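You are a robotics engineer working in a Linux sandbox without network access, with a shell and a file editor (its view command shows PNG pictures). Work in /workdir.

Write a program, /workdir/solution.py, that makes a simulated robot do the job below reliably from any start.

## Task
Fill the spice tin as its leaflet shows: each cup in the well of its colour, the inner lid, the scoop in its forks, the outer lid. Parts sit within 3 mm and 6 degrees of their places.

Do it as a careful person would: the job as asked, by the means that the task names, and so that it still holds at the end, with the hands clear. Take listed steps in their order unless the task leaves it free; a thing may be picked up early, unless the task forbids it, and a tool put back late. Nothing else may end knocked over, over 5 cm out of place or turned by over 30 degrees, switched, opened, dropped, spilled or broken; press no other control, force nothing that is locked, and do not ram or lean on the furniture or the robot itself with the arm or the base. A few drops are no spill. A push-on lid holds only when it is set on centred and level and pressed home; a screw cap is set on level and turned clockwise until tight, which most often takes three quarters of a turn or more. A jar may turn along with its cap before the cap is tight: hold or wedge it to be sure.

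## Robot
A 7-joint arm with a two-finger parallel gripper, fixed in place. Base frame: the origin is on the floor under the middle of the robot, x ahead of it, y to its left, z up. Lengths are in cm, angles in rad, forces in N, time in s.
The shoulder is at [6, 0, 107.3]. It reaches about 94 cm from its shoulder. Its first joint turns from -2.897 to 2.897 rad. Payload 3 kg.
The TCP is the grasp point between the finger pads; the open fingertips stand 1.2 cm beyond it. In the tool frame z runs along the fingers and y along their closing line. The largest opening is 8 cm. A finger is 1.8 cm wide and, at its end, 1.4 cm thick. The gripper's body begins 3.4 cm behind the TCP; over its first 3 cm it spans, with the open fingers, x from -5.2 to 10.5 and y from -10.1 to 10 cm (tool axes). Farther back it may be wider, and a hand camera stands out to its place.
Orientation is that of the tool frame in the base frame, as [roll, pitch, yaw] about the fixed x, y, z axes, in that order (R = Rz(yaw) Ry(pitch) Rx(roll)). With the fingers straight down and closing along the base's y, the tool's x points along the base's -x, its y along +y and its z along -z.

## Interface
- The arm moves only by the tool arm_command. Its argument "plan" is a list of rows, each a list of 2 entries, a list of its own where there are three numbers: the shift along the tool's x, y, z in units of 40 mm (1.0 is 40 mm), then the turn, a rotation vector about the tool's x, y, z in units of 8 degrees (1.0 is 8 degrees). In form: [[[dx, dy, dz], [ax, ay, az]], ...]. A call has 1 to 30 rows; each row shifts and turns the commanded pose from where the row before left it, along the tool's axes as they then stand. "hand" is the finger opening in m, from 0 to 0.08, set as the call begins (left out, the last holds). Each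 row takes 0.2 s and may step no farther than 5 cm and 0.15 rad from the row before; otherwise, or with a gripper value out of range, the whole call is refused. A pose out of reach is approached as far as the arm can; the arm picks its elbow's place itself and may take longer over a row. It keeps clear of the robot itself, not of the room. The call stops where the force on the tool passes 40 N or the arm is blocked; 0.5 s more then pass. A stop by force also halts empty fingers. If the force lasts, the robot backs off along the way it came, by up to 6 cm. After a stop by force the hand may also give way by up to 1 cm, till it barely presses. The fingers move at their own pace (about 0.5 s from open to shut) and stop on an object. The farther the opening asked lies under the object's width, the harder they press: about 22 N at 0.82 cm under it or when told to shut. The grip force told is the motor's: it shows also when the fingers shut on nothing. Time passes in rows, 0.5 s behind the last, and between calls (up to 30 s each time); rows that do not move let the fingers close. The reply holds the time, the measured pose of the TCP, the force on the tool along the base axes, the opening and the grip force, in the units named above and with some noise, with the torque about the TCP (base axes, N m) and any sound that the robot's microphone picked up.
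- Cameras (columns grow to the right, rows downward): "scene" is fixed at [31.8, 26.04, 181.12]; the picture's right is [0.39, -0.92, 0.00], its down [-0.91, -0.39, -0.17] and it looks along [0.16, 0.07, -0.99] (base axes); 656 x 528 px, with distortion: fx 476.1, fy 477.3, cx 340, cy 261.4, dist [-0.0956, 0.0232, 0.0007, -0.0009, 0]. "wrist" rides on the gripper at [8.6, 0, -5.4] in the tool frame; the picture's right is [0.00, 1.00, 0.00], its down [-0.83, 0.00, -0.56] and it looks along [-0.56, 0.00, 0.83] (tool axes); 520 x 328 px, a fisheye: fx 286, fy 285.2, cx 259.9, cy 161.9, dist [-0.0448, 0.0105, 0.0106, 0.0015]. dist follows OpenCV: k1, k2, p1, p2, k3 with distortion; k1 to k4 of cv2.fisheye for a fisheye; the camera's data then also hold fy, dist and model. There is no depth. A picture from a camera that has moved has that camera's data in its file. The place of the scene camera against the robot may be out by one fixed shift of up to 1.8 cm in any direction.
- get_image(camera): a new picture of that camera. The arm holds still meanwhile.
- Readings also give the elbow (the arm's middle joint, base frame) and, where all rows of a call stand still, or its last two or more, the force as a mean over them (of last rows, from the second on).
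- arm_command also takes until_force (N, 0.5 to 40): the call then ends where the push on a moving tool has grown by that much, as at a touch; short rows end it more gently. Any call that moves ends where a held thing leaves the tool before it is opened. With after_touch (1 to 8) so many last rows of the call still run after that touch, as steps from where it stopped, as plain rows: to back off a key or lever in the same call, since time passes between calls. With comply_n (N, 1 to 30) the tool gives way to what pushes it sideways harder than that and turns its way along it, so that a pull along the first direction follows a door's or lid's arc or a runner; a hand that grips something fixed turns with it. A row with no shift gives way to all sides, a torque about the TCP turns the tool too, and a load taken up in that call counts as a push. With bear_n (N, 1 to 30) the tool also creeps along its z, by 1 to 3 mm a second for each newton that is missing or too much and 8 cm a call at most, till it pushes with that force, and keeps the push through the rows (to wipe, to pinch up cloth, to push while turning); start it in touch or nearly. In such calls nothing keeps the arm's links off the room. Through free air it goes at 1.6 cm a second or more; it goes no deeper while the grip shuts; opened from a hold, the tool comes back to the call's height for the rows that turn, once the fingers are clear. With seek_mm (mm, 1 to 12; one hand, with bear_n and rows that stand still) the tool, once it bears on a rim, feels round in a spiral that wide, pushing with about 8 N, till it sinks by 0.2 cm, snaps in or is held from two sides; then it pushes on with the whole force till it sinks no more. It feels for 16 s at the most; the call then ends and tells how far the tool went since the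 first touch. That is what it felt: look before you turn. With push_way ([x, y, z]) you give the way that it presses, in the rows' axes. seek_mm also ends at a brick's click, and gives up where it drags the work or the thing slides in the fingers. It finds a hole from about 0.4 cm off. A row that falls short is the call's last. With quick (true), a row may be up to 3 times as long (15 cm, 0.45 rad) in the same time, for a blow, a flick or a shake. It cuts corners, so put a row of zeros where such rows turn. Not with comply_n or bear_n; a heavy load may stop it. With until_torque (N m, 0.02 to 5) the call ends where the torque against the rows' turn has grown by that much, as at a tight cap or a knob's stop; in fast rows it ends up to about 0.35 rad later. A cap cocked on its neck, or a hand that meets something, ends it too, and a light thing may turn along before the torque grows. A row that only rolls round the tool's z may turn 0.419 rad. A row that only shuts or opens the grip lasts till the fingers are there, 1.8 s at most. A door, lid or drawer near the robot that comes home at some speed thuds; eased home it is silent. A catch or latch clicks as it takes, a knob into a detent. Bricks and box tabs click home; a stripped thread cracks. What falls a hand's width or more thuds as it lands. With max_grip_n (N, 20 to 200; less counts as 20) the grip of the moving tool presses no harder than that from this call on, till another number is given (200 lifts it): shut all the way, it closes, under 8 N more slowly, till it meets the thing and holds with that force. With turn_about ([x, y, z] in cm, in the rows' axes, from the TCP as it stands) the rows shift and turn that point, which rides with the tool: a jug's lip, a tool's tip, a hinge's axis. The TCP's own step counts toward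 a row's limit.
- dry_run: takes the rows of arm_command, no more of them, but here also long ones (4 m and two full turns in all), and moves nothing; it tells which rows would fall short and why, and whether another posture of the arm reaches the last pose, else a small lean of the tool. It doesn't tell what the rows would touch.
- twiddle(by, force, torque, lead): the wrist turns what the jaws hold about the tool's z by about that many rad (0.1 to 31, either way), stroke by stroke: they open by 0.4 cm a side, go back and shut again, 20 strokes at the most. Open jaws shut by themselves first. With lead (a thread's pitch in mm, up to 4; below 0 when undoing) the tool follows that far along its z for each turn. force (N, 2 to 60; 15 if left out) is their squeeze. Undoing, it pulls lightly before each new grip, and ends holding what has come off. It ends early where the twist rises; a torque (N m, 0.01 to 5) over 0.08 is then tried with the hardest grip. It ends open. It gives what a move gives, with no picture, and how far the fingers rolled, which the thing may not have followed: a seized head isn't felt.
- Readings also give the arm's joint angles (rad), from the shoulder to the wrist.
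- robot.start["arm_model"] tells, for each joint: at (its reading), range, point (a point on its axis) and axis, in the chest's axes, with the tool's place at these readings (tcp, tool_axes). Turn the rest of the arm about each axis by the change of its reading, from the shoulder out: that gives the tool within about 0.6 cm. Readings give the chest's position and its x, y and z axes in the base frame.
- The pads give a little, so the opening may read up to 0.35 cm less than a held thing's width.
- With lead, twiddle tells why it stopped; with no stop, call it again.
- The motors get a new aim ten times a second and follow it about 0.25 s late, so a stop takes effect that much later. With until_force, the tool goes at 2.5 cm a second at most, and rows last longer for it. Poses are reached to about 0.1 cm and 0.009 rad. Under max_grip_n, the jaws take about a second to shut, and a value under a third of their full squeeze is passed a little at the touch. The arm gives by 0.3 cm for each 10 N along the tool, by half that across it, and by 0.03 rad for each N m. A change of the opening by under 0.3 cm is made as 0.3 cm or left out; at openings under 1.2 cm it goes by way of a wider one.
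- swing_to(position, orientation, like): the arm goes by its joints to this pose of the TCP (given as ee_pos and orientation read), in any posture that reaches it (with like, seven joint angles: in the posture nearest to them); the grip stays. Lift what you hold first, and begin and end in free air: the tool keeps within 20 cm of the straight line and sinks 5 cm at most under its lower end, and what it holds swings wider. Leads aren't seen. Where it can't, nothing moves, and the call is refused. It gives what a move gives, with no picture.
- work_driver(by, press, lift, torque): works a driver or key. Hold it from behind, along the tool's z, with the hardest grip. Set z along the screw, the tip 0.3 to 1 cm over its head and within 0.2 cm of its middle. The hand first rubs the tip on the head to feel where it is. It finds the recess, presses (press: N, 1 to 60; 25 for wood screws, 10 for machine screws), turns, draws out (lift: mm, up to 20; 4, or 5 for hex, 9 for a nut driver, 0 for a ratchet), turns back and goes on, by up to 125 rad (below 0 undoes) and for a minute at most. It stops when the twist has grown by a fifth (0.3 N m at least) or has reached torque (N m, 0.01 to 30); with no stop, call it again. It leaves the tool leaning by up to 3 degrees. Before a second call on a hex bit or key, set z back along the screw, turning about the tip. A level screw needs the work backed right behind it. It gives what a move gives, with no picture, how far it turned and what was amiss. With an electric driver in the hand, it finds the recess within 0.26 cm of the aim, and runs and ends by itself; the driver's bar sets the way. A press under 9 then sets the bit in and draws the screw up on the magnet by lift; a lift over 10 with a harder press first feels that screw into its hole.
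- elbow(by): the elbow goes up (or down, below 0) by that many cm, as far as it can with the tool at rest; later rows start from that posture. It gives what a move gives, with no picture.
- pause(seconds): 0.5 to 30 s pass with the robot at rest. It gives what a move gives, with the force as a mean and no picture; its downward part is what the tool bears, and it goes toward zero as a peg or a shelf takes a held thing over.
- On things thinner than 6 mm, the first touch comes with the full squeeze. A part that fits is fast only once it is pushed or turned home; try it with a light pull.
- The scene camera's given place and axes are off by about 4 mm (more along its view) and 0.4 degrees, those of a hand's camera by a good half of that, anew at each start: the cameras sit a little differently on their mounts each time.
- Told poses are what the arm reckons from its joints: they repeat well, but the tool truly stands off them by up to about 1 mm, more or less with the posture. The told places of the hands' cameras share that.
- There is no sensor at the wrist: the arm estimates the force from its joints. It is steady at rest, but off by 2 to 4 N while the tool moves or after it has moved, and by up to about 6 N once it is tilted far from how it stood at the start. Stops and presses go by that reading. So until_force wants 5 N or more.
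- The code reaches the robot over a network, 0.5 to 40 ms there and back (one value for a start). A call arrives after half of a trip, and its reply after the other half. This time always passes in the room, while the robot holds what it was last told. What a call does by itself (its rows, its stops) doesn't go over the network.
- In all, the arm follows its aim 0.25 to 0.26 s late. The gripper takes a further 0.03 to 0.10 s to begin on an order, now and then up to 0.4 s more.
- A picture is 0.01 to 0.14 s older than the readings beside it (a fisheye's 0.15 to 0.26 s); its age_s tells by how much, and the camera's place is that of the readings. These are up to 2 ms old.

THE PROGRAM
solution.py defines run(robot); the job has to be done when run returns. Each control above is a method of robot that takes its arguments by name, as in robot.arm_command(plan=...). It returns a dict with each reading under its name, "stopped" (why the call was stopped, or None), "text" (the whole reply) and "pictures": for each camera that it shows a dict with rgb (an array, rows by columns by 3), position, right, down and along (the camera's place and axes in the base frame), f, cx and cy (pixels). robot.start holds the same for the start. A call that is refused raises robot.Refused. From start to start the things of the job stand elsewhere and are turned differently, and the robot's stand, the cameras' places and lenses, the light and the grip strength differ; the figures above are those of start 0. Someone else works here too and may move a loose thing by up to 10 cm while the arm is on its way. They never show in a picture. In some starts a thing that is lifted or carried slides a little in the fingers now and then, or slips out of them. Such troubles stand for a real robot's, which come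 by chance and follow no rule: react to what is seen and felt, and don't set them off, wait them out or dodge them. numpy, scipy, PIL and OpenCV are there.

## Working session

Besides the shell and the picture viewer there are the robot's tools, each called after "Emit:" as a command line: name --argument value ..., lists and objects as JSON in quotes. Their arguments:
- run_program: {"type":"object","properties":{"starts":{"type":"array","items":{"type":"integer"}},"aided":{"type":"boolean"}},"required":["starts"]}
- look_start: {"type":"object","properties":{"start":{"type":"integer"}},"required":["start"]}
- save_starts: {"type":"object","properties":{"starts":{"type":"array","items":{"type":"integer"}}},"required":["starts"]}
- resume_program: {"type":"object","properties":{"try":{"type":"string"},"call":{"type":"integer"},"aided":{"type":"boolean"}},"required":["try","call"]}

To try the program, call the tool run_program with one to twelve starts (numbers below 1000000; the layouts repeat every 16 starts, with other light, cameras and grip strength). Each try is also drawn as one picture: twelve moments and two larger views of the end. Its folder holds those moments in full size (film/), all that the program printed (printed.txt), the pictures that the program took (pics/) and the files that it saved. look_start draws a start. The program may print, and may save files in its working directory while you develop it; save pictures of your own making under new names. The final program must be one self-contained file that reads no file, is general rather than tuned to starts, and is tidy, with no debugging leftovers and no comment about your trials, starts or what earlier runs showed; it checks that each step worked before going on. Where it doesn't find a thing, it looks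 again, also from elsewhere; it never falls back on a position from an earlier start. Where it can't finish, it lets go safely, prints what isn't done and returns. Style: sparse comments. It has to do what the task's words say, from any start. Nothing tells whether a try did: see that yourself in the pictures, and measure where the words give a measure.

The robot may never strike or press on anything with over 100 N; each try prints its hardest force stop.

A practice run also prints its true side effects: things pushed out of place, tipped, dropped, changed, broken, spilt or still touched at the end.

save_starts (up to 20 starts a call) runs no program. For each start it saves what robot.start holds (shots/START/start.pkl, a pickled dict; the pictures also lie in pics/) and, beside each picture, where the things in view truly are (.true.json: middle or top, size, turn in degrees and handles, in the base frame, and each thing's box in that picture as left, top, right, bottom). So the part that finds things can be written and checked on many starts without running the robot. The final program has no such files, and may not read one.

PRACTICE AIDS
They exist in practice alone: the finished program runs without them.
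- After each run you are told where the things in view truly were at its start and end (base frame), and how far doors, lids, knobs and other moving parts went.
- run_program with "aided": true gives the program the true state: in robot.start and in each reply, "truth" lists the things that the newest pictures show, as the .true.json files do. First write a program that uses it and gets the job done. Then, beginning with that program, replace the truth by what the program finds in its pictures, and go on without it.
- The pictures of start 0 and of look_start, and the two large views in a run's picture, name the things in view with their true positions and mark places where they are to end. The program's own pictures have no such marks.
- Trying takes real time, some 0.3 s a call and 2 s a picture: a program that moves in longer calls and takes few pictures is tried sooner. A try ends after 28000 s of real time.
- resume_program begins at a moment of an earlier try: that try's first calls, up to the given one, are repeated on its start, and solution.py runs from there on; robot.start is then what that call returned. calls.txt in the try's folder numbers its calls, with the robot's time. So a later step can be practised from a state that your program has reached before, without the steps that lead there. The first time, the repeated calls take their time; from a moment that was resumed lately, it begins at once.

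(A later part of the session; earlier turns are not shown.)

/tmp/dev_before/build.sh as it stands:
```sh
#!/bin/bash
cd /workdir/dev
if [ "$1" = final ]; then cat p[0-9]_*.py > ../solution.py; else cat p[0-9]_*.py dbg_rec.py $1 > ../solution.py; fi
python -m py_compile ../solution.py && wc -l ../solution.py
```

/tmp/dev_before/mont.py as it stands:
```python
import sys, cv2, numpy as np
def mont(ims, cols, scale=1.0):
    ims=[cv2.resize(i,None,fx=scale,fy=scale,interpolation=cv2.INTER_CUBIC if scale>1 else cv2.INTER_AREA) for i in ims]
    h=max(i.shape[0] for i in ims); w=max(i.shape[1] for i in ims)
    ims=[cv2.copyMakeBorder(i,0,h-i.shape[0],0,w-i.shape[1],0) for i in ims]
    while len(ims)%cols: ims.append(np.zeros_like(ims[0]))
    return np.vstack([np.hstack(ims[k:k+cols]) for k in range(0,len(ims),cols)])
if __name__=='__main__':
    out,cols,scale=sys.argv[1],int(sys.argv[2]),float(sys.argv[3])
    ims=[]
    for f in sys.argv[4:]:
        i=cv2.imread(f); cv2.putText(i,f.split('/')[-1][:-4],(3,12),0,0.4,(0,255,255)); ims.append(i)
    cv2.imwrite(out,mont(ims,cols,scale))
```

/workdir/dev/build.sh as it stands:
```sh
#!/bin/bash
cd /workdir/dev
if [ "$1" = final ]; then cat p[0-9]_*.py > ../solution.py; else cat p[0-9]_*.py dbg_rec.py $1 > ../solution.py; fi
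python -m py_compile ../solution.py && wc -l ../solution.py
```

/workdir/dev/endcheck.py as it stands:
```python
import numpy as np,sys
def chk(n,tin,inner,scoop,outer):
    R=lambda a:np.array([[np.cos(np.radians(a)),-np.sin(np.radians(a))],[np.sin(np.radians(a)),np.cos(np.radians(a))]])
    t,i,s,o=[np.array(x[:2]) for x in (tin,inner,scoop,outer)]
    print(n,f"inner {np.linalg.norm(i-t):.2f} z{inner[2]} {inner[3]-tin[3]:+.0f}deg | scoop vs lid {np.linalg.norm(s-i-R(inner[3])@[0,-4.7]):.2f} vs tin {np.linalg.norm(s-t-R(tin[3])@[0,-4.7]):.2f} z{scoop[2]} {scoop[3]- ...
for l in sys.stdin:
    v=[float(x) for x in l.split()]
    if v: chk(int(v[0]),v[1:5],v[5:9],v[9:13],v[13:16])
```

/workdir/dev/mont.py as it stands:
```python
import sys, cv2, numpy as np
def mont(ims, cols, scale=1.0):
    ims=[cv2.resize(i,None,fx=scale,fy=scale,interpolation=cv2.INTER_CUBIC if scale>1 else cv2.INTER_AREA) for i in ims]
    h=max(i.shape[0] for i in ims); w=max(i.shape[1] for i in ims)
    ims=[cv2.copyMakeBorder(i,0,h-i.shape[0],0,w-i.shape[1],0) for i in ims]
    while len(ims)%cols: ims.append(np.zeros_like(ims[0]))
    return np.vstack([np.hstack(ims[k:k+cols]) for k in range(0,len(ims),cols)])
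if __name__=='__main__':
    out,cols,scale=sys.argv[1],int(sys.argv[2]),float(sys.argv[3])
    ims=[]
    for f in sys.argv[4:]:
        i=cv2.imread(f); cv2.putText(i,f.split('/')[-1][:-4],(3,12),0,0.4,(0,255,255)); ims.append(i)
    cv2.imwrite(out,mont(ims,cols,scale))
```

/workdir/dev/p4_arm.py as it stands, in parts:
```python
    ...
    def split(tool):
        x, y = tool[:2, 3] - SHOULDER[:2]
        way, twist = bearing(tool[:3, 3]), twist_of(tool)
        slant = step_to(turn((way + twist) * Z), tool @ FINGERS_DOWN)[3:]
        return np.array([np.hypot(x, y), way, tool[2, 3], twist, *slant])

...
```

Emit:
run_program --starts '[212,213,214,215,216,217,218,219,220,221,222,223]'

```text
start 212: the program ran to its end; ended at 714 s after 354 calls; force stops 0; side effects: none; picture: runs/054_start212/film.png
truly, at the start (base frame, cm): round spice tin middle [54.2, 42.3, 76.4], turned -44.0 degrees; turmeric cup middle [56.2, 20.7, 76.6], turned -21.0 degrees; chilli cup middle [29.5, 48.7, 76.6], turned -148.0 degrees; cardamom cup middle [65.4, 0.6, 76.4], turned -39.0 degrees; salt cup middle [18.4, 60.4, 76.6], turned -151.0 degrees; cumin cup middle [63.5, 11.4, 76.6], turned 143.0 degrees; mustard seed cup middle [38.2, 47.3, 76.3], turned -133.0 degrees; rose petal cup middle [53.6, 12.4, 76.3], turned -132.0 degrees; inner lid middle [37.6, 67.0, 76.0], turned -43.0 degrees; wooden spice scoop middle [30.0, 58.4, 75.9], turned -43.0 degrees; outer lid middle [79.2, 24.3, 77.7], turned 64.0 degrees; spice board middle [70.1, 21.6, 74.4], turned -47.0 degrees
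truly, at the end (base frame, cm): round spice tin middle [54.2, 42.3, 76.4], turned -44.0 degrees; inner lid middle [54.1, 42.3, 79.4], turned -44.0 degrees; wooden spice scoop middle [50.7, 39.1, 79.8], turned -44.0 degrees; outer lid middle [54.1, 42.4, 80.5], turned 92.0 degrees; spice board middle [70.1, 21.6, 74.4], turned -47.0 degrees; spice tin leaflet middle [73.0, 68.4, 87.3], turned -47.0 degrees; spice board middle [32.5, 61.5, 74.7], turned -43.0 degrees
Another try at the chilli cup: the chilli cup has moved.
Another try at the salt cup: a move was stopped (stopped in row 5: the held thing left the tool; the commanded pose is now the measured one).

start 213: the program ran to its end; ended at 740 s after 377 calls; force stops 0; side effects: none; picture: runs/054_start213/film.png
truly, at the start (base frame, cm): round spice tin middle [52.4, 43.7, 76.4], turned 37.0 degrees; turmeric cup middle [57.0, 19.8, 76.6], turned -45.0 degrees; chilli cup middle [11.8, 52.4, 76.6], turned 97.0 degrees; cardamom cup middle [72.4, 8.2, 76.6], turned -138.0 degrees; salt cup middle [34.0, 47.4, 76.6], turned 176.0 degrees; cumin cup middle [57.6, 10.7, 76.6], turned 93.0 degrees; mustard seed cup middle [18.8, 43.1, 76.6], turned 51.0 degrees; rose petal cup middle [47.9, 14.3, 76.3], turned 4.0 degrees; inner lid middle [32.4, 70.4, 76.0], turned -137.0 degrees; wooden spice scoop middle [25.3, 54.6, 75.9], turned -45.0 degrees; outer lid middle [73.5, 25.4, 77.7], turned -45.0 degrees; spice board middle [27.9, 57.6, 74.7], turned -45.0 degrees; tiffin lid middle [9.3, 65.6, 75.4], turned 135.0 degrees; blue napkin middle [18.6, 81.5, 76.6], its own corners [[17.3, 82.6, 74.0], [26.1, 86.4, 74.5], [17.9, 88.6, 74.1], [10.7, 80.9, 74.7]], 14% lying open
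truly, at the end (base frame, cm): round spice tin middle [52.4, 43.7, 76.4], turned 37.0 degrees; inner lid middle [52.5, 43.8, 79.4], turned 37.0 degrees; wooden spice scoop middle [55.4, 40.1, 79.8], turned 37.0 degrees; outer lid middle [52.5, 43.8, 80.5], turned -24.0 degrees; spice tin leaflet middle [69.6, 65.6, 87.3], turned -48.0 degrees; spice board middle [68.3, 20.2, 74.4], turned -45.0 degrees; spice board middle [27.9, 57.6, 74.7], turned -45.0 degrees
Another try at the chilli cup: a move was stopped (stopped in row 5: the held thing left the tool; the commanded pose is now the measured one).
Another try at the salt cup: a move was stopped (stopped in row 5: the held thing left the tool; the commanded pose is now the measured one).
Another try at the inner lid: a move was stopped (stopped in row 6: the held thing left the tool; the commanded pose is now the measured one).

start 214: the program ran to its end; ended at 653 s after 321 calls; force stops 0; side effects: none; picture: runs/054_start214/film.png
truly, at the start (base frame, cm): round spice tin middle [49.6, 39.2, 76.4], turned 63.0 degrees; turmeric cup middle [60.2, 23.9, 76.6], turned -48.0 degrees; chilli cup middle [29.2, 56.4, 76.6], turned -43.0 degrees; cardamom cup middle [71.9, 14.5, 76.6], turned 71.0 degrees; salt cup middle [26.3, 63.1, 76.6], turned 156.0 degrees; cumin cup middle [65.3, 18.1, 76.6], turned -48.0 degrees; mustard seed cup middle [14.8, 60.2, 75.8], turned 176.0 degrees; rose petal cup middle [70.8, 22.9, 76.6], turned -48.0 degrees; inner lid middle [42.8, 71.1, 76.0], turned -43.0 degrees; wooden spice scoop middle [35.2, 62.5, 75.9], turned -43.0 degrees; outer lid middle [88.6, 32.4, 77.6], turned 133.0 degrees
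truly, at the end (base frame, cm): round spice tin middle [49.6, 39.2, 76.4], turned 63.0 degrees; inner lid middle [49.6, 39.3, 79.4], turned 63.0 degrees; wooden spice scoop middle [53.7, 37.1, 79.8], turned 63.0 degrees; outer lid middle [49.6, 39.2, 80.5], turned 0.0 degrees; spice board middle [74.7, 26.4, 74.4], turned -48.0 degrees; spice board middle [37.7, 65.6, 74.7], turned -43.0 degrees

start 215: the program ran to its end; ended at 730 s after 368 calls; force stops 0; side effects: none; picture: runs/054_start215/film.png
truly, at the start (base frame, cm): round spice tin middle [49.9, 47.0, 76.4], turned -45.0 degrees; turmeric cup middle [51.0, 18.2, 76.6], turned -148.0 degrees; chilli cup middle [12.0, 57.5, 76.3], turned 179.0 degrees; cardamom cup middle [63.6, 41.2, 76.2], turned 63.0 degrees; salt cup middle [25.6, 42.3, 76.3], turned -70.0 degrees; cumin cup middle [59.3, 25.0, 76.6], turned 20.0 degrees; mustard seed cup middle [26.6, 52.9, 76.6], turned 35.0 degrees; rose petal cup middle [54.4, 31.7, 76.3], turned 177.0 degrees; inner lid middle [36.6, 70.3, 76.0], turned 50.0 degrees; wooden spice scoop middle [27.3, 61.5, 75.9], turned -49.0 degrees; outer lid middle [76.4, 29.6, 77.7], turned -34.0 degrees; spice board middle [67.5, 25.1, 74.4], turned -45.0 degrees
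truly, at the end (base frame, cm): round spice tin middle [49.9, 47.1, 76.4], turned -45.0 degrees; inner lid middle [49.8, 47.1, 79.4], turned -45.0 degrees; wooden spice scoop middle [46.5, 43.9, 79.8], turned -44.0 degrees; outer lid middle [49.8, 47.2, 80.5], turned -18.0 degrees; spice tin leaflet middle [72.5, 67.1, 87.3], turned -44.0 degrees; spice board middle [67.5, 25.1, 74.4], turned -45.0 degrees; spice board middle [30.2, 64.3, 74.7], turned -49.0 degrees
Another try at the cumin cup: a move was stopped (stopped in row 6: the held thing left the tool; the commanded pose is now the measured one).
Another try at the cumin cup: a move was stopped (stopped in row 11: the held thing left the tool; the commanded pose is now the measured one).

start 216: the program ran to its end; ended at 899 s after 450 calls; force stops 0; side effects: none; picture: runs/054_start216/film.png
truly, at the start (base frame, cm): round spice tin middle [47.5, 29.8, 76.4], turned 103.0 degrees; turmeric cup middle [53.7, 9.5, 76.6], turned 78.0 degrees; chilli cup middle [18.1, 53.9, 76.6], turned -40.0 degrees; cardamom cup middle [68.4, -5.1, 76.6], turned -139.0 degrees; salt cup middle [11.6, 48.7, 76.4], turned -72.0 degrees; cumin cup middle [62.2, 5.7, 76.6], turned -45.0 degrees; mustard seed cup middle [27.0, 38.5, 76.6], turned -134.0 degrees; rose petal cup middle [67.4, 10.8, 76.6], turned -45.0 degrees; inner lid middle [37.1, 61.3, 76.0], turned -59.0 degrees; wooden spice scoop middle [28.9, 50.2, 75.9], turned -47.0 degrees; outer lid middle [80.4, 18.5, 77.7], turned -50.0 degrees; spice board middle [71.1, 14.5, 74.4], turned -45.0 degrees; spice board middle [31.7, 53.1, 74.7], turned -47.0 degrees
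truly, at the end (base frame, cm): round spice tin middle [47.6, 29.8, 76.4], turned 103.0 degrees; inner lid middle [47.5, 29.8, 79.4], turned 103.0 degrees; wooden spice scoop middle [52.1, 30.8, 79.8], turned 103.0 degrees; outer lid middle [47.7, 29.8, 80.5], turned -36.0 degrees; spice board middle [71.1, 14.5, 74.4], turned -45.0 degrees; spice board middle [31.7, 53.1, 74.7], turned -47.0 degrees; spice tin leaflet middle [71.6, 60.8, 87.3], turned -50.0 degrees
Another try at the mustard seed cup: a move was stopped (stopped in row 8: the held thing left the tool; the commanded pose is now the measured one).
Another try at the mustard seed cup: a move was stopped (stopped in row 8: the held thing left the tool; the commanded pose is now the measured one).
Another try at the rose petal cup: a move was stopped (stopped in row 6: the held thing left the tool; the commanded pose is now the measured one).
Another try at the rose petal cup: a move was stopped (stopped in row 5: the held thing left the tool; the commanded pose is now the measured one).
Another try at the scoop: a move was stopped (stopped in row 17: the held thing left the tool; the commanded pose is now the measured one).

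start 217: the program ran to its end; ended at 688 s after 355 calls; force stops 0; side effects: none; picture: runs/054_start217/film.png
truly, at the start (base frame, cm): round spice tin middle [52.0, 31.4, 76.4], turned -136.0 degrees; turmeric cup middle [65.8, 20.9, 76.6], turned 163.0 degrees; chilli cup middle [24.1, 44.7, 76.3], turned 21.0 degrees; cardamom cup middle [77.1, 5.4, 76.6], turned 148.0 degrees; salt cup middle [24.7, 57.0, 76.6], turned 35.0 degrees; cumin cup middle [72.9, 35.8, 76.3], turned -47.0 degrees; mustard seed cup middle [30.2, 37.2, 76.2], turned 3.0 degrees; rose petal cup middle [68.2, 12.2, 76.6], turned -126.0 degrees; inner lid middle [42.7, 62.4, 76.0], turned -48.0 degrees; wooden spice scoop middle [34.3, 54.5, 75.9], turned -48.0 degrees; outer lid middle [88.0, 23.4, 77.6], turned 123.0 degrees; tiffin lid middle [16.4, 65.6, 75.4], turned 135.0 degrees; spice board middle [37.1, 57.4, 74.7], turned -48.0 degrees; red tiffin tin middle [5.4, 69.4, 76.3], turned -45.0 degrees
truly, at the end (base frame, cm): round spice tin middle [52.1, 31.3, 76.4], turned -135.0 degrees; inner lid middle [52.1, 31.4, 79.4], turned -135.0 degrees; wooden spice scoop middle [48.8, 34.8, 79.8], turned -135.0 degrees; outer lid middle [52.1, 31.4, 80.5], turned 138.0 degrees; spice board middle [74.6, 18.0, 74.4], turned -45.0 degrees; spice board middle [37.1, 57.4, 74.7], turned -48.0 degrees

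start 218: the program ran to its end; ended at 732 s after 353 calls; force stops 0; side effects: none; picture: runs/054_start218/film.png
truly, at the start (base frame, cm): round spice tin middle [48.4, 45.5, 76.4], turned -41.0 degrees; turmeric cup middle [59.7, 37.0, 76.3], turned -127.0 degrees; chilli cup middle [14.6, 52.3, 76.3], turned -74.0 degrees; cardamom cup middle [70.2, 23.5, 76.6], turned -32.0 degrees; salt cup middle [22.0, 49.0, 76.6], turned 55.0 degrees; cumin cup middle [47.5, 19.0, 76.3], turned -96.0 degrees; mustard seed cup middle [32.4, 49.1, 76.2], turned -159.0 degrees; rose petal cup middle [54.7, 31.7, 76.3], turned 31.0 degrees; inner lid middle [33.2, 70.0, 76.0], turned -45.0 degrees; wooden spice scoop middle [25.3, 61.7, 75.9], turned -45.0 degrees; outer lid middle [81.4, 31.6, 77.6], turned 46.0 degrees; red tiffin tin middle [-1.6, 76.4, 76.3], turned -45.0 degrees; tiffin lid middle [9.3, 72.7, 75.4], turned 135.0 degrees
truly, at the end (base frame, cm): round spice tin middle [48.5, 45.5, 76.4], turned -41.0 degrees; inner lid middle [48.4, 45.6, 79.4], turned -41.0 degrees; wooden spice scoop middle [45.3, 42.0, 79.8], turned -40.0 degrees; outer lid middle [48.4, 45.5, 80.5], turned 79.0 degrees; spice board middle [67.5, 25.1, 74.4], turned -45.0 degrees; spice tin leaflet middle [68.1, 71.6, 87.3], turned -53.0 degrees; spice board middle [27.9, 64.7, 74.7], turned -45.0 degrees
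Another try at the mustard seed cup: a move was stopped (stopped in row 5: the held thing left the tool; the commanded pose is now the measured one).

start 219: the program ran to its end; ended at 713 s after 353 calls; force stops 0; side effects: none; picture: runs/054_start219/film.png
truly, at the start (base frame, cm): round spice tin middle [42.4, 35.7, 76.4], turned -57.0 degrees; turmeric cup middle [38.3, 13.9, 76.2], turned -131.0 degrees; chilli cup middle [14.4, 48.5, 76.6], turned 123.0 degrees; cardamom cup middle [59.8, 2.8, 76.6], turned 12.0 degrees; salt cup middle [7.7, 53.8, 76.6], turned 107.0 degrees; cumin cup middle [47.7, 15.1, 76.6], turned 28.0 degrees; mustard seed cup middle [18.2, 36.9, 76.5], turned 15.0 degrees; rose petal cup middle [56.8, 14.4, 76.6], turned -45.0 degrees; inner lid middle [26.4, 66.7, 76.0], turned -53.0 degrees; wooden spice scoop middle [21.8, 53.3, 75.9], turned -48.0 degrees; outer lid middle [65.7, 23.3, 77.7], turned -45.0 degrees; spice board middle [24.5, 56.2, 74.7], turned -48.0 degrees; tiffin lid middle [2.3, 65.6, 75.4], turned 135.0 degrees
truly, at the end (base frame, cm): round spice tin middle [42.5, 35.8, 76.4], turned -57.0 degrees; inner lid middle [42.5, 35.8, 79.4], turned -56.0 degrees; wooden spice scoop middle [38.5, 33.3, 79.8], turned -56.0 degrees; outer lid middle [42.4, 35.8, 80.5], turned -12.0 degrees; spice board middle [60.5, 18.0, 74.4], turned -45.0 degrees; spice board middle [24.5, 56.2, 74.7], turned -48.0 degrees; spice tin leaflet middle [66.2, 62.2, 87.3], turned -46.0 degrees
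Another try at the salt cup: the salt cup has moved.

start 220: the program ran to its end; ended at 670 s after 338 calls; force stops 0; side effects: none; picture: runs/054_start220/film.png
truly, at the start (base frame, cm): round spice tin middle [67.9, 42.4, 76.4], turned -163.0 degrees; turmeric cup middle [66.4, 17.0, 76.6], turned -48.0 degrees; chilli cup middle [32.0, 59.4, 76.6], turned 30.0 degrees; cardamom cup middle [78.8, -1.6, 76.6], turned -82.0 degrees; salt cup middle [38.0, 35.4, 76.2], turned -136.0 degrees; cumin cup middle [71.9, 12.6, 76.6], turned -4.0 degrees; mustard seed cup middle [33.7, 48.6, 76.6], turned -10.0 degrees; rose petal cup middle [82.7, 9.6, 76.6], turned -67.0 degrees; inner lid middle [48.9, 67.0, 76.0], turned -45.0 degrees; wooden spice scoop middle [39.4, 54.6, 75.9], turned -45.0 degrees; outer lid middle [88.0, 23.3, 77.7], turned -45.0 degrees
truly, at the end (base frame, cm): inner lid middle [67.8, 42.5, 79.4], turned -164.0 degrees; wooden spice scoop middle [66.6, 47.0, 79.8], turned -164.0 degrees; outer lid middle [67.8, 42.4, 80.5], turned -31.0 degrees; spice tin leaflet middle [88.1, 60.4, 87.3], turned -45.0 degrees; spice board middle [82.8, 18.1, 74.4], turned -45.0 degrees; spice board middle [42.1, 57.6, 74.7], turned -45.0 degrees
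Another try at the salt cup: the salt cup has moved.

start 221: the program ran to its end; ended at 1077 s after 474 calls; force stops 0; side effects: none; picture: runs/054_start221/film.png
truly, at the start (base frame, cm): round spice tin middle [52.1, 31.3, 76.4], turned 130.0 degrees; turmeric cup middle [73.1, 12.3, 76.6], turned -178.0 degrees; chilli cup middle [31.9, 46.7, 76.6], turned -109.0 degrees; cardamom cup middle [74.7, 1.5, 76.6], turned -41.0 degrees; salt cup middle [17.5, 48.8, 76.2], turned -21.0 degrees; cumin cup middle [68.8, 6.6, 76.6], turned -41.0 degrees; mustard seed cup middle [56.6, 53.2, 76.4], turned -41.0 degrees; rose petal cup middle [84.0, 12.6, 76.6], turned 54.0 degrees; inner lid middle [44.9, 63.6, 76.0], turned 50.0 degrees; wooden spice scoop middle [35.9, 51.1, 75.9], turned -45.0 degrees; outer lid middle [78.6, 27.8, 77.7], turned 136.0 degrees
truly, at the end (base frame, cm): round spice tin middle [52.2, 31.4, 76.4], turned 129.0 degrees; inner lid middle [52.2, 31.5, 79.4], turned 129.0 degrees; wooden spice scoop middle [56.0, 34.3, 79.8], turned 129.0 degrees; outer lid middle [52.2, 31.4, 80.5], turned 159.0 degrees; spice board middle [38.5, 54.1, 74.7], turned -45.0 degrees; spice board middle [77.0, 16.1, 74.4], turned -41.0 degrees
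Another try at the turmeric cup: a move was stopped (stopped in row 8: the held thing left the tool; the commanded pose is now the measured one).
Another try at the cardamom cup: a move was stopped (stopped in row 9: the held thing left the tool; the commanded pose is now the measured one).

start 222: the program ran to its end; ended at 762 s after 382 calls; force stops 1, the hardest at 40 N; side effects: none; picture: runs/054_start222/film.png
truly, at the start (base frame, cm): round spice tin middle [52.1, 41.8, 76.4], turned -137.0 degrees; turmeric cup middle [52.3, 19.1, 76.6], turned 14.0 degrees; chilli cup middle [22.9, 49.9, 76.6], turned -44.0 degrees; cardamom cup middle [63.9, 4.1, 76.3], turned -168.0 degrees; salt cup middle [16.5, 58.3, 76.6], turned 146.0 degrees; cumin cup middle [62.1, 23.8, 76.6], turned -118.0 degrees; mustard seed cup middle [25.5, 41.5, 76.6], turned 103.0 degrees; rose petal cup middle [58.7, 11.8, 76.6], turned -40.0 degrees; inner lid middle [36.8, 64.3, 76.0], turned -44.0 degrees; wooden spice scoop middle [29.0, 55.9, 75.9], turned -44.0 degrees; outer lid middle [76.5, 28.0, 77.7], turned -47.0 degrees; spice board middle [31.6, 58.9, 74.7], turned -44.0 degrees; tiffin lid middle [12.9, 69.2, 75.4], turned 135.0 degrees
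truly, at the end (base frame, cm): round spice tin middle [52.3, 41.9, 76.4], turned -138.0 degrees; inner lid middle [52.2, 41.9, 79.4], turned -136.0 degrees; wooden spice scoop middle [48.9, 45.2, 79.9], turned -138.0 degrees; outer lid middle [52.2, 41.9, 80.5], turned -21.0 degrees; spice board middle [71.1, 22.9, 74.4], turned -47.0 degrees; spice tin leaflet middle [69.5, 67.3, 87.3], turned -45.0 degrees; spice board middle [31.6, 58.9, 74.7], turned -44.0 degrees
Something has shifted under the outer lid, so it comes off again.

start 223: the program ran to its end; ended at 743 s after 359 calls; force stops 0; side effects: none; picture: runs/054_start223/film.png
truly, at the start (base frame, cm): round spice tin middle [50.6, 20.4, 76.4], turned 11.0 degrees; turmeric cup middle [52.1, -4.0, 76.6], turned -112.0 degrees; chilli cup middle [40.4, 44.4, 76.6], turned 104.0 degrees; cardamom cup middle [33.7, -1.2, 76.6], turned 74.0 degrees; salt cup middle [32.8, 55.4, 76.3], turned -31.0 degrees; cumin cup middle [31.8, -11.3, 76.2], turned 106.0 degrees; mustard seed cup middle [33.1, 37.2, 76.3], turned -68.0 degrees; rose petal cup middle [44.7, -15.7, 76.6], turned -113.0 degrees; inner lid middle [58.9, 45.6, 76.0], turned -90.0 degrees; wooden spice scoop middle [47.4, 45.3, 75.9], turned -90.0 degrees; outer lid middle [65.9, -13.6, 77.7], turned -1.0 degrees; spice board middle [51.4, 45.6, 74.7], turned -90.0 degrees; tiffin lid middle [43.0, 64.8, 75.4], turned 90.0 degrees
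truly, at the end (base frame, cm): round spice tin middle [50.6, 20.4, 76.4], turned 11.0 degrees; inner lid middle [50.6, 20.5, 79.4], turned 11.0 degrees; wooden spice scoop middle [51.4, 15.9, 79.8], turned 11.0 degrees; outer lid middle [50.6, 20.5, 80.5], turned 40.0 degrees; spice board middle [51.4, 45.6, 74.7], turned -90.0 degrees; spice board middle [50.5, -10.0, 74.4], turned -90.0 degrees; spice tin leaflet middle [86.0, 21.5, 87.3], turned -85.0 degrees
```

```bash
cd /workdir/dev && python endcheck.py <<'E'
212 54.2 42.3 76.4 -44 54.1 42.3 79.4 -44 50.7 39.1 79.8 -44 54.1 42.4 80.5
213 52.4 43.7 76.4 37 52.5 43.8 79.4 37 55.4 40.1 79.8 37 52.5 43.8 80.5
214 49.6 39.2 76.4 63 49.6 39.3 79.4 63 53.7 37.1 79.8 63 49.6 39.2 80.5
215 49.9 47.1 76.4 -45 49.8 47.1 79.4 -45 46.5 43.9 79.8 -44 49.8 47.2 80.5
216 47.6 29.8 76.4 103 47.5 29.8 79.4 103 52.1 30.8 79.8 103 47.7 29.8 80.5
217 52.1 31.3 76.4 -135 52.1 31.4 79.4 -135 48.8 34.8 79.8 -135 52.1 31.4 80.5
218 48.5 45.5 76.4 -41 48.4 45.6 79.4 -41 45.3 42.0 79.8 -40 48.4 45.5 80.5
219 42.5 35.8 76.4 -57 42.5 35.8 79.4 -56 38.5 33.3 79.8 -56 42.4 35.8 80.5
220 67.9 42.4 76.4 -163 67.8 42.5 79.4 -164 66.6 47.0 79.8 -164 67.8 42.4 80.5
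221 52.2 31.4 76.4 129 52.2 31.5 79.4 129 56.0 34.3 79.8 129 52.2 31.4 80.5
222 52.3 41.9 76.4 -138 52.2 41.9 79.4 -136 48.9 45.2 79.9 -138 52.2 41.9 80.5
223 50.6 20.4 76.4 11 50.6 20.5 79.4 11 51.4 15.9 79.8 11 50.6 20.5 80.5
E
cat > t80.py <<'E'
import glob,json,cv2,numpy as np
from mont import mont
ims=[]
for d in sorted(glob.glob('/workdir/runs/045_*')+glob.glob('/workdir/runs/054_*')):
    calls=[int(l.split()[0]) for l in open(d+'/calls.txt') if 'get_image' in l]
    pics=sorted(glob.glob(d+'/pics/*_wrist.png'),key=lambda p:int(p.split('/')[-1].split('_')[0]))[1:]
    k=next((i for i in range(len(calls)-1) if calls[i+1]==calls[i]+1),None)
    if k is None or len(pics)!=len(calls): print(d,'no inner lid step or no pictures',len(pics),len(calls)); continue
    im=cv2.imread(pics[k-4])[10:310,100:420].copy(); im=cv2.resize(np.clip(im*1.2,0,255).astype(np.uint8),None,fx=0.82,fy=0.82); cv2.putText(im,d[-3:],(3,16),0,0.6,(0,255,0),2); ims.append(im)
cv2.imwrite('/tmp/cups.png',mont(ims,6))
E
python t80.py; cat ../runs/045_*/printed.txt ../runs/054_*/printed.txt | grep -c "left the tool"; sed -n '300,345p' ../runs/054_start222/calls.txt | tr '\n' ';'; ls ../runs/054_start222/pics/*wrist.png | xargs -n1 basename | cut -d_ -f1 | tail -32 | tr '\n' ' '; grep get_image ../runs/054_start222/calls.txt | tail -32 | awk '{printf "%s ",$1}'
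```

```text
212 inner 0.10 z79.4 +0deg | scoop vs lid 0.23 vs tin 0.30 z79.8 +0deg | outer 0.14 z80.5
213 inner 0.14 z79.4 +0deg | scoop vs lid 0.09 vs tin 0.23 z79.8 +0deg | outer 0.14 z80.5
214 inner 0.10 z79.4 +0deg | scoop vs lid 0.11 vs tin 0.09 z79.8 +0deg | outer 0.00 z80.5
215 inner 0.10 z79.4 +0deg | scoop vs lid 0.13 vs tin 0.15 z79.8 +1deg | outer 0.14 z80.5
216 inner 0.10 z79.4 +0deg | scoop vs lid 0.06 vs tin 0.10 z79.8 +0deg | outer 0.10 z80.5
217 inner 0.10 z79.4 +0deg | scoop vs lid 0.08 vs tin 0.18 z79.8 +0deg | outer 0.10 z80.5
218 inner 0.14 z79.4 +0deg | scoop vs lid 0.06 vs tin 0.13 z79.8 +1deg | outer 0.10 z80.5
219 inner 0.00 z79.4 +1deg | scoop vs lid 0.16 vs tin 0.08 z79.8 +1deg | outer 0.10 z80.5
220 inner 0.14 z79.4 -1deg | scoop vs lid 0.10 vs tin 0.13 z79.8 -1deg | outer 0.10 z80.5
221 inner 0.10 z79.4 +0deg | scoop vs lid 0.22 vs tin 0.16 z79.8 +0deg | outer 0.00 z80.5
222 inner 0.10 z79.4 +2deg | scoop vs lid 0.09 vs tin 0.32 z79.9 +0deg | outer 0.10 z80.5
223 inner 0.10 z79.4 +0deg | scoop vs lid 0.10 vs tin 0.15 z79.8 +0deg | outer 0.10 z80.5
/workdir/runs/045_start206 no inner lid step or no pictures 263 263
22
300 596.1 s get_image;301 599.5 s arm_command;302 604.4 s arm_command;303 604.4 s get_image;304 607.0 s arm_command;305 607.0 s get_image;306 608.7 s arm_command;307 612.7 s arm_command;308 614.8 s arm_command;309 615.9 s arm_command;310 617.8 s arm_command;311 619.3 s arm_command;312 620.7 s arm_command;313 623.2 s arm_command;314 623.2 s get_image;315 627.1 s arm_command;316 627.1 s get_image;317 633.6 s arm_command;318 633.6 s get_image;319 637.5 s arm_command;320 637.5 s get_image;321 642.5 s arm_command;322 643.8 s arm_command;323 645.3 s arm_command;324 645.4 s get_image;325 646.7 s arm_command;326 648.8 s arm_command;327 650.1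 s arm_command;328 651.4 s arm_command;329 651.4 s get_image;330 654.1 s arm_command;331 659.0 s arm_command;332 659.0 s get_image;333 661.1 s arm_command;334 665.2 s arm_command;335 666.5 s arm_command;336 668.4 s arm_command;337 670.1 s arm_command;338 671.5 s arm_command;339 673.8 s arm_command;340 673.8 s get_image;341 677.8 s arm_command;342 677.8 s get_image;343 682.6 s arm_command;344 682.6 s get_image;345 686.6 s arm_command;308 311 314 324 326 329 331 335 340 343 345 355 357 359 361 366 371 374 382 384 387 389 391 393 395 397 401 407 410 412 421 423 270 273 275 285 287 289 291 295 300 303 305 314 316 318 320 324 329 332 340 342 344 346 348 350 352 354 358 363 366 368 377 379 
```

View /tmp/cups.png

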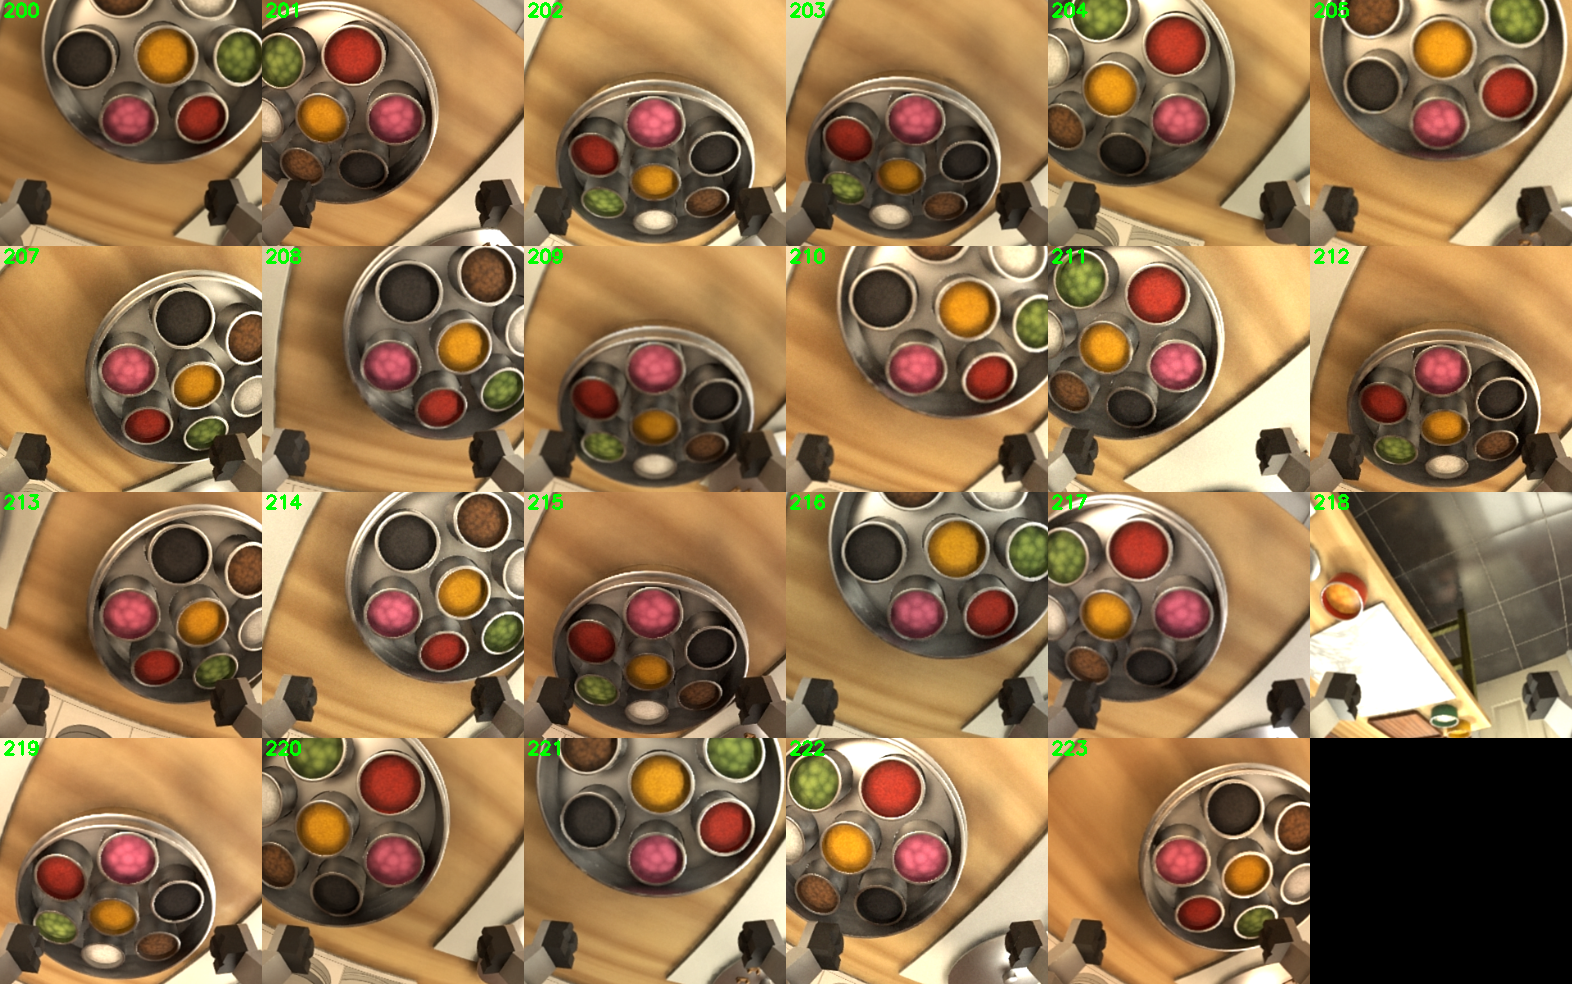

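```bash
cd /workdir/dev && cat > t81.py <<'E'
import glob,cv2,numpy as np
from mont import mont
def pics(d): return sorted(glob.glob(f'/workdir/runs/{d}/pics/*_wrist.png'),key=lambda p:int(p.split('/')[-1].split('_')[0]))[1:]
ims=[]
for d,ks in (('054_start221',range(12,112,2)),('054_start218',range(66,78,2))):
    P=pics(d)
    for k in ks:
        im=cv2.resize(np.clip(cv2.imread(P[k])*1.2,0,255).astype(np.uint8),None,fx=0.43,fy=0.43,interpolation=cv2.INTER_AREA); cv2.putText(im,f'{d[-3:]}:{k}',(3,12),0,0.42,(0,255,0),1); ims.append(im)
cv2.imwrite('/tmp/seq.png',mont(ims,7))
E
python t81.py; cat > ../solution.py <<'E'
def run(robot):
    s=robot.start
    print({k:s.get(k) for k in ("ee_pos","ft_force","finger_gap","stopped")})
E
```

```text
(no output)
```

View /tmp/seq.png

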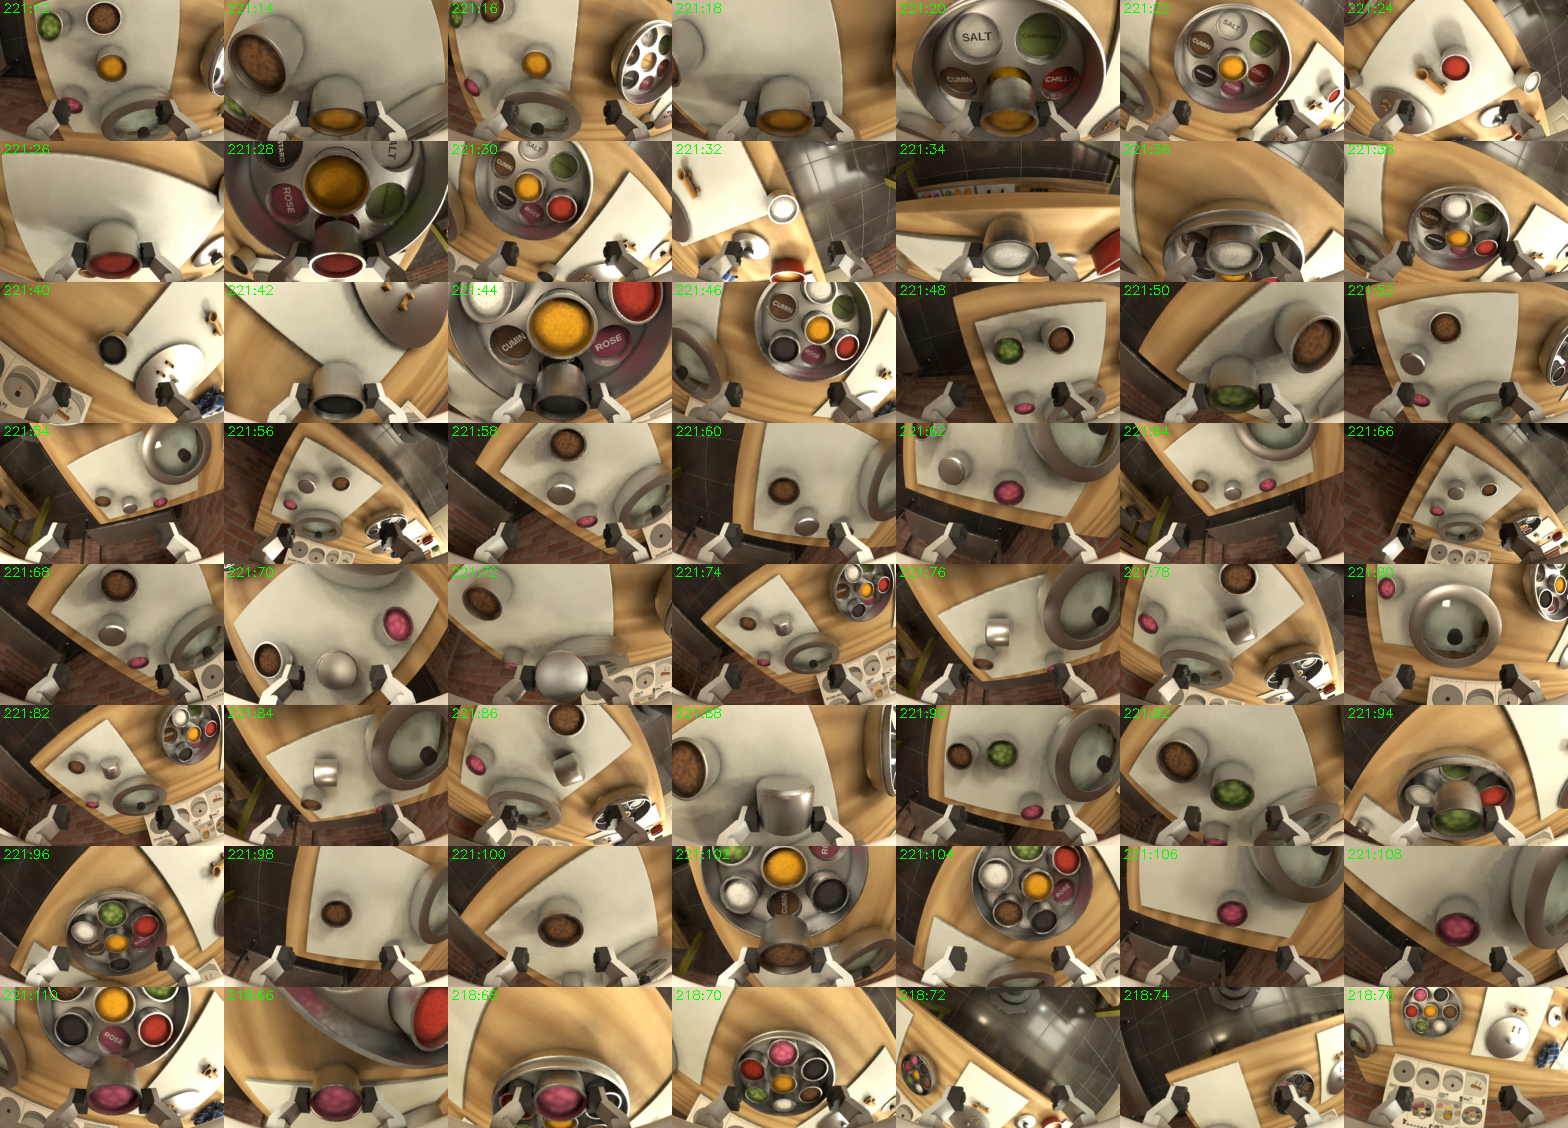

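Emit:
resume_program --try "054_start222" --call 309

```text
start 222: the program ran to its end; ended at 616 s after 0 calls; force stops 0; side effects: none; picture: runs/055_start222/film.png
truly, at the start (base frame, cm): round spice tin middle [52.1, 41.8, 76.4], turned -137.0 degrees; turmeric cup middle [52.3, 19.1, 76.6], turned 14.0 degrees; chilli cup middle [22.9, 49.9, 76.6], turned -44.0 degrees; cardamom cup middle [63.9, 4.1, 76.3], turned -168.0 degrees; salt cup middle [16.5, 58.3, 76.6], turned 146.0 degrees; cumin cup middle [62.1, 23.8, 76.6], turned -118.0 degrees; mustard seed cup middle [25.5, 41.5, 76.6], turned 103.0 degrees; rose petal cup middle [58.7, 11.8, 76.6], turned -40.0 degrees; inner lid middle [36.8, 64.3, 76.0], turned -44.0 degrees; wooden spice scoop middle [29.0, 55.9, 75.9], turned -44.0 degrees; outer lid middle [76.5, 28.0, 77.7], turned -47.0 degrees; spice board middle [31.6, 58.9, 74.7], turned -44.0 degrees; tiffin lid middle [12.9, 69.2, 75.4], turned 135.0 degrees
truly, at the end (base frame, cm): round spice tin middle [52.1, 41.8, 76.4], turned -137.0 degrees; inner lid middle [52.2, 41.7, 79.4], turned -137.0 degrees; wooden spice scoop middle [49.0, 45.2, 79.8], turned -137.0 degrees; outer lid middle [52.2, 41.8, 80.5], turned -18.0 degrees; spice board middle [71.1, 22.9, 74.4], turned -47.0 degrees; spice board middle [31.6, 58.9, 74.7], turned -44.0 degrees; spice tin leaflet middle [69.5, 67.3, 87.3], turned -45.0 degrees
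{'ee_pos': [52.11, 41.8, 82.87], 'ft_force': [-0.7, -1.2, 0.2], 'finger_gap': 3.85, 'stopped': None}
```

```bash
cd /workdir/dev && ./build.sh final && cmp ../solution.py bak/ctx8/final_045.py && echo identical
```

```text
1310 ../solution.py
identical
```

```bash
cd /workdir && cat > solution.py <<'E'
def run(robot):
    s=robot.start
    print({k:s.get(k) for k in ("ee_pos","ft_force","finger_gap","stopped")})
E
sed -n '366,382p' runs/054_start222/calls.txt | tr '\n' ';'
```

```text
366 732.0 s get_image;367 734.5 s arm_command;368 734.5 s get_image;369 736.3 s arm_command;370 740.3 s arm_command;371 742.5 s arm_command;372 743.8 s arm_command;373 745.7 s arm_command;374 747.2 s arm_command;375 748.5 s arm_command;376 751.1 s arm_command;377 751.1 s get_image;378 755.0 s arm_command;379 755.0 s get_image;380 759.1 s arm_command;381 760.4 s arm_command;382 761.5 s arm_command;
```

Emit:
resume_program --try "054_start222" --call 315

```text
start 222: the program ran to its end; ended at 627 s after 0 calls; force stops 0; side effects: none; picture: runs/056_start222/film.png
truly, at the start (base frame, cm): round spice tin middle [52.1, 41.8, 76.4], turned -137.0 degrees; turmeric cup middle [52.3, 19.1, 76.6], turned 14.0 degrees; chilli cup middle [22.9, 49.9, 76.6], turned -44.0 degrees; cardamom cup middle [63.9, 4.1, 76.3], turned -168.0 degrees; salt cup middle [16.5, 58.3, 76.6], turned 146.0 degrees; cumin cup middle [62.1, 23.8, 76.6], turned -118.0 degrees; mustard seed cup middle [25.5, 41.5, 76.6], turned 103.0 degrees; rose petal cup middle [58.7, 11.8, 76.6], turned -40.0 degrees; inner lid middle [36.8, 64.3, 76.0], turned -44.0 degrees; wooden spice scoop middle [29.0, 55.9, 75.9], turned -44.0 degrees; outer lid middle [76.5, 28.0, 77.7],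 turned -47.0 degrees; spice board middle [31.6, 58.9, 74.7], turned -44.0 degrees; tiffin lid middle [12.9, 69.2, 75.4], turned 135.0 degrees
truly, at the end (base frame, cm): round spice tin middle [52.1, 41.8, 76.4], turned -137.0 degrees; inner lid middle [52.2, 41.7, 79.4], turned -137.0 degrees; wooden spice scoop middle [49.0, 45.2, 79.8], turned -137.0 degrees; outer lid middle [52.2, 41.8, 80.5], turned -18.0 degrees; spice board middle [71.1, 22.9, 74.4], turned -47.0 degrees; spice board middle [31.6, 58.9, 74.7], turned -44.0 degrees; spice tin leaflet middle [69.5, 67.3, 87.3], turned -45.0 degrees
{'ee_pos': [51.46, 38.95, 95.65], 'ft_force': [-0.8, -1.8, -1.1], 'finger_gap': 8.01, 'stopped': None}
```

Emit:
resume_program --try "054_start222" --call 369

```text
start 222: the program ran to its end; ended at 736 s after 0 calls; force stops 1, the hardest at 40 N; side effects: dabba lid is still touched; picture: runs/057_start222/film.png
truly, at the start (base frame, cm): round spice tin middle [52.1, 41.8, 76.4], turned -137.0 degrees; turmeric cup middle [52.3, 19.1, 76.6], turned 14.0 degrees; chilli cup middle [22.9, 49.9, 76.6], turned -44.0 degrees; cardamom cup middle [63.9, 4.1, 76.3], turned -168.0 degrees; salt cup middle [16.5, 58.3, 76.6], turned 146.0 degrees; cumin cup middle [62.1, 23.8, 76.6], turned -118.0 degrees; mustard seed cup middle [25.5, 41.5, 76.6], turned 103.0 degrees; rose petal cup middle [58.7, 11.8, 76.6], turned -40.0 degrees; inner lid middle [36.8, 64.3, 76.0], turned -44.0 degrees; wooden spice scoop middle [29.0, 55.9, 75.9], turned -44.0 degrees; outer lid middle [76.5, 28.0, 77.7], turned -47.0 degrees; spice board middle [31.6, 58.9, 74.7], turned -44.0 degrees; tiffin lid middle [12.9, 69.2, 75.4], turned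 135.0 degrees
truly, at the end (base frame, cm): round spice tin middle [52.3, 41.9, 76.4], turned -138.0 degrees; inner lid middle [52.2, 41.9, 79.4], turned -136.0 degrees; wooden spice scoop middle [48.9, 45.2, 79.9], turned -138.0 degrees; outer lid middle [52.1, 41.8, 82.6], turned -22.0 degrees; spice board middle [31.6, 58.9, 74.7], turned -44.0 degrees; spice board middle [71.1, 22.9, 74.4], turned -47.0 degrees; spice tin leaflet middle [69.5, 67.3, 87.3], turned -45.0 degrees
{'ee_pos': [52.05, 41.8, 85.06], 'ft_force': [-1.1, -1.3, -2.4], 'finger_gap': 2.75, 'stopped': None}
```

Emit:
resume_program --try "054_start222" --call 371

```text
start 222: the program ran to its end; ended at 742 s after 0 calls; force stops 0; side effects: dabba lid is still touched; picture: runs/058_start222/film.png
truly, at the start (base frame, cm): round spice tin middle [52.1, 41.8, 76.4], turned -137.0 degrees; turmeric cup middle [52.3, 19.1, 76.6], turned 14.0 degrees; chilli cup middle [22.9, 49.9, 76.6], turned -44.0 degrees; cardamom cup middle [63.9, 4.1, 76.3], turned -168.0 degrees; salt cup middle [16.5, 58.3, 76.6], turned 146.0 degrees; cumin cup middle [62.1, 23.8, 76.6], turned -118.0 degrees; mustard seed cup middle [25.5, 41.5, 76.6], turned 103.0 degrees; rose petal cup middle [58.7, 11.8, 76.6], turned -40.0 degrees; inner lid middle [36.8, 64.3, 76.0], turned -44.0 degrees; wooden spice scoop middle [29.0, 55.9, 75.9], turned -44.0 degrees; outer lid middle [76.5, 28.0, 77.7], turned -47.0 degrees; spice board middle [31.6, 58.9, 74.7], turned -44.0 degrees; tiffin lid middle [12.9, 69.2, 75.4], turned 135.0 degrees
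truly, at the end (base frame, cm): round spice tin middle [52.3, 41.9, 76.4], turned -138.0 degrees; inner lid middle [52.2, 41.9, 79.4], turned -136.0 degrees; wooden spice scoop middle [48.9, 45.2, 79.9], turned -138.0 degrees; outer lid middle [52.2, 41.9, 80.5], turned -21.0 degrees; spice board middle [31.6, 58.9, 74.7], turned -44.0 degrees; spice board middle [71.1, 22.9, 74.4], turned -47.0 degrees; spice tin leaflet middle [69.5, 67.3, 87.3], turned -45.0 degrees
{'ee_pos': [52.09, 41.85, 82.9], 'ft_force': [-1.5, -2.0, 1.3], 'finger_gap': 2.75, 'stopped': "stopped in row 8: the force on the tool changed by as much as was asked; the commanded pose now lies on the row's line, as far along as the tool got"}
```

```bash
cd /workdir/dev && ./build.sh final && cmp ../solution.py bak/ctx8/final_045.py && echo identical
```

```text
1310 ../solution.py
identical
```

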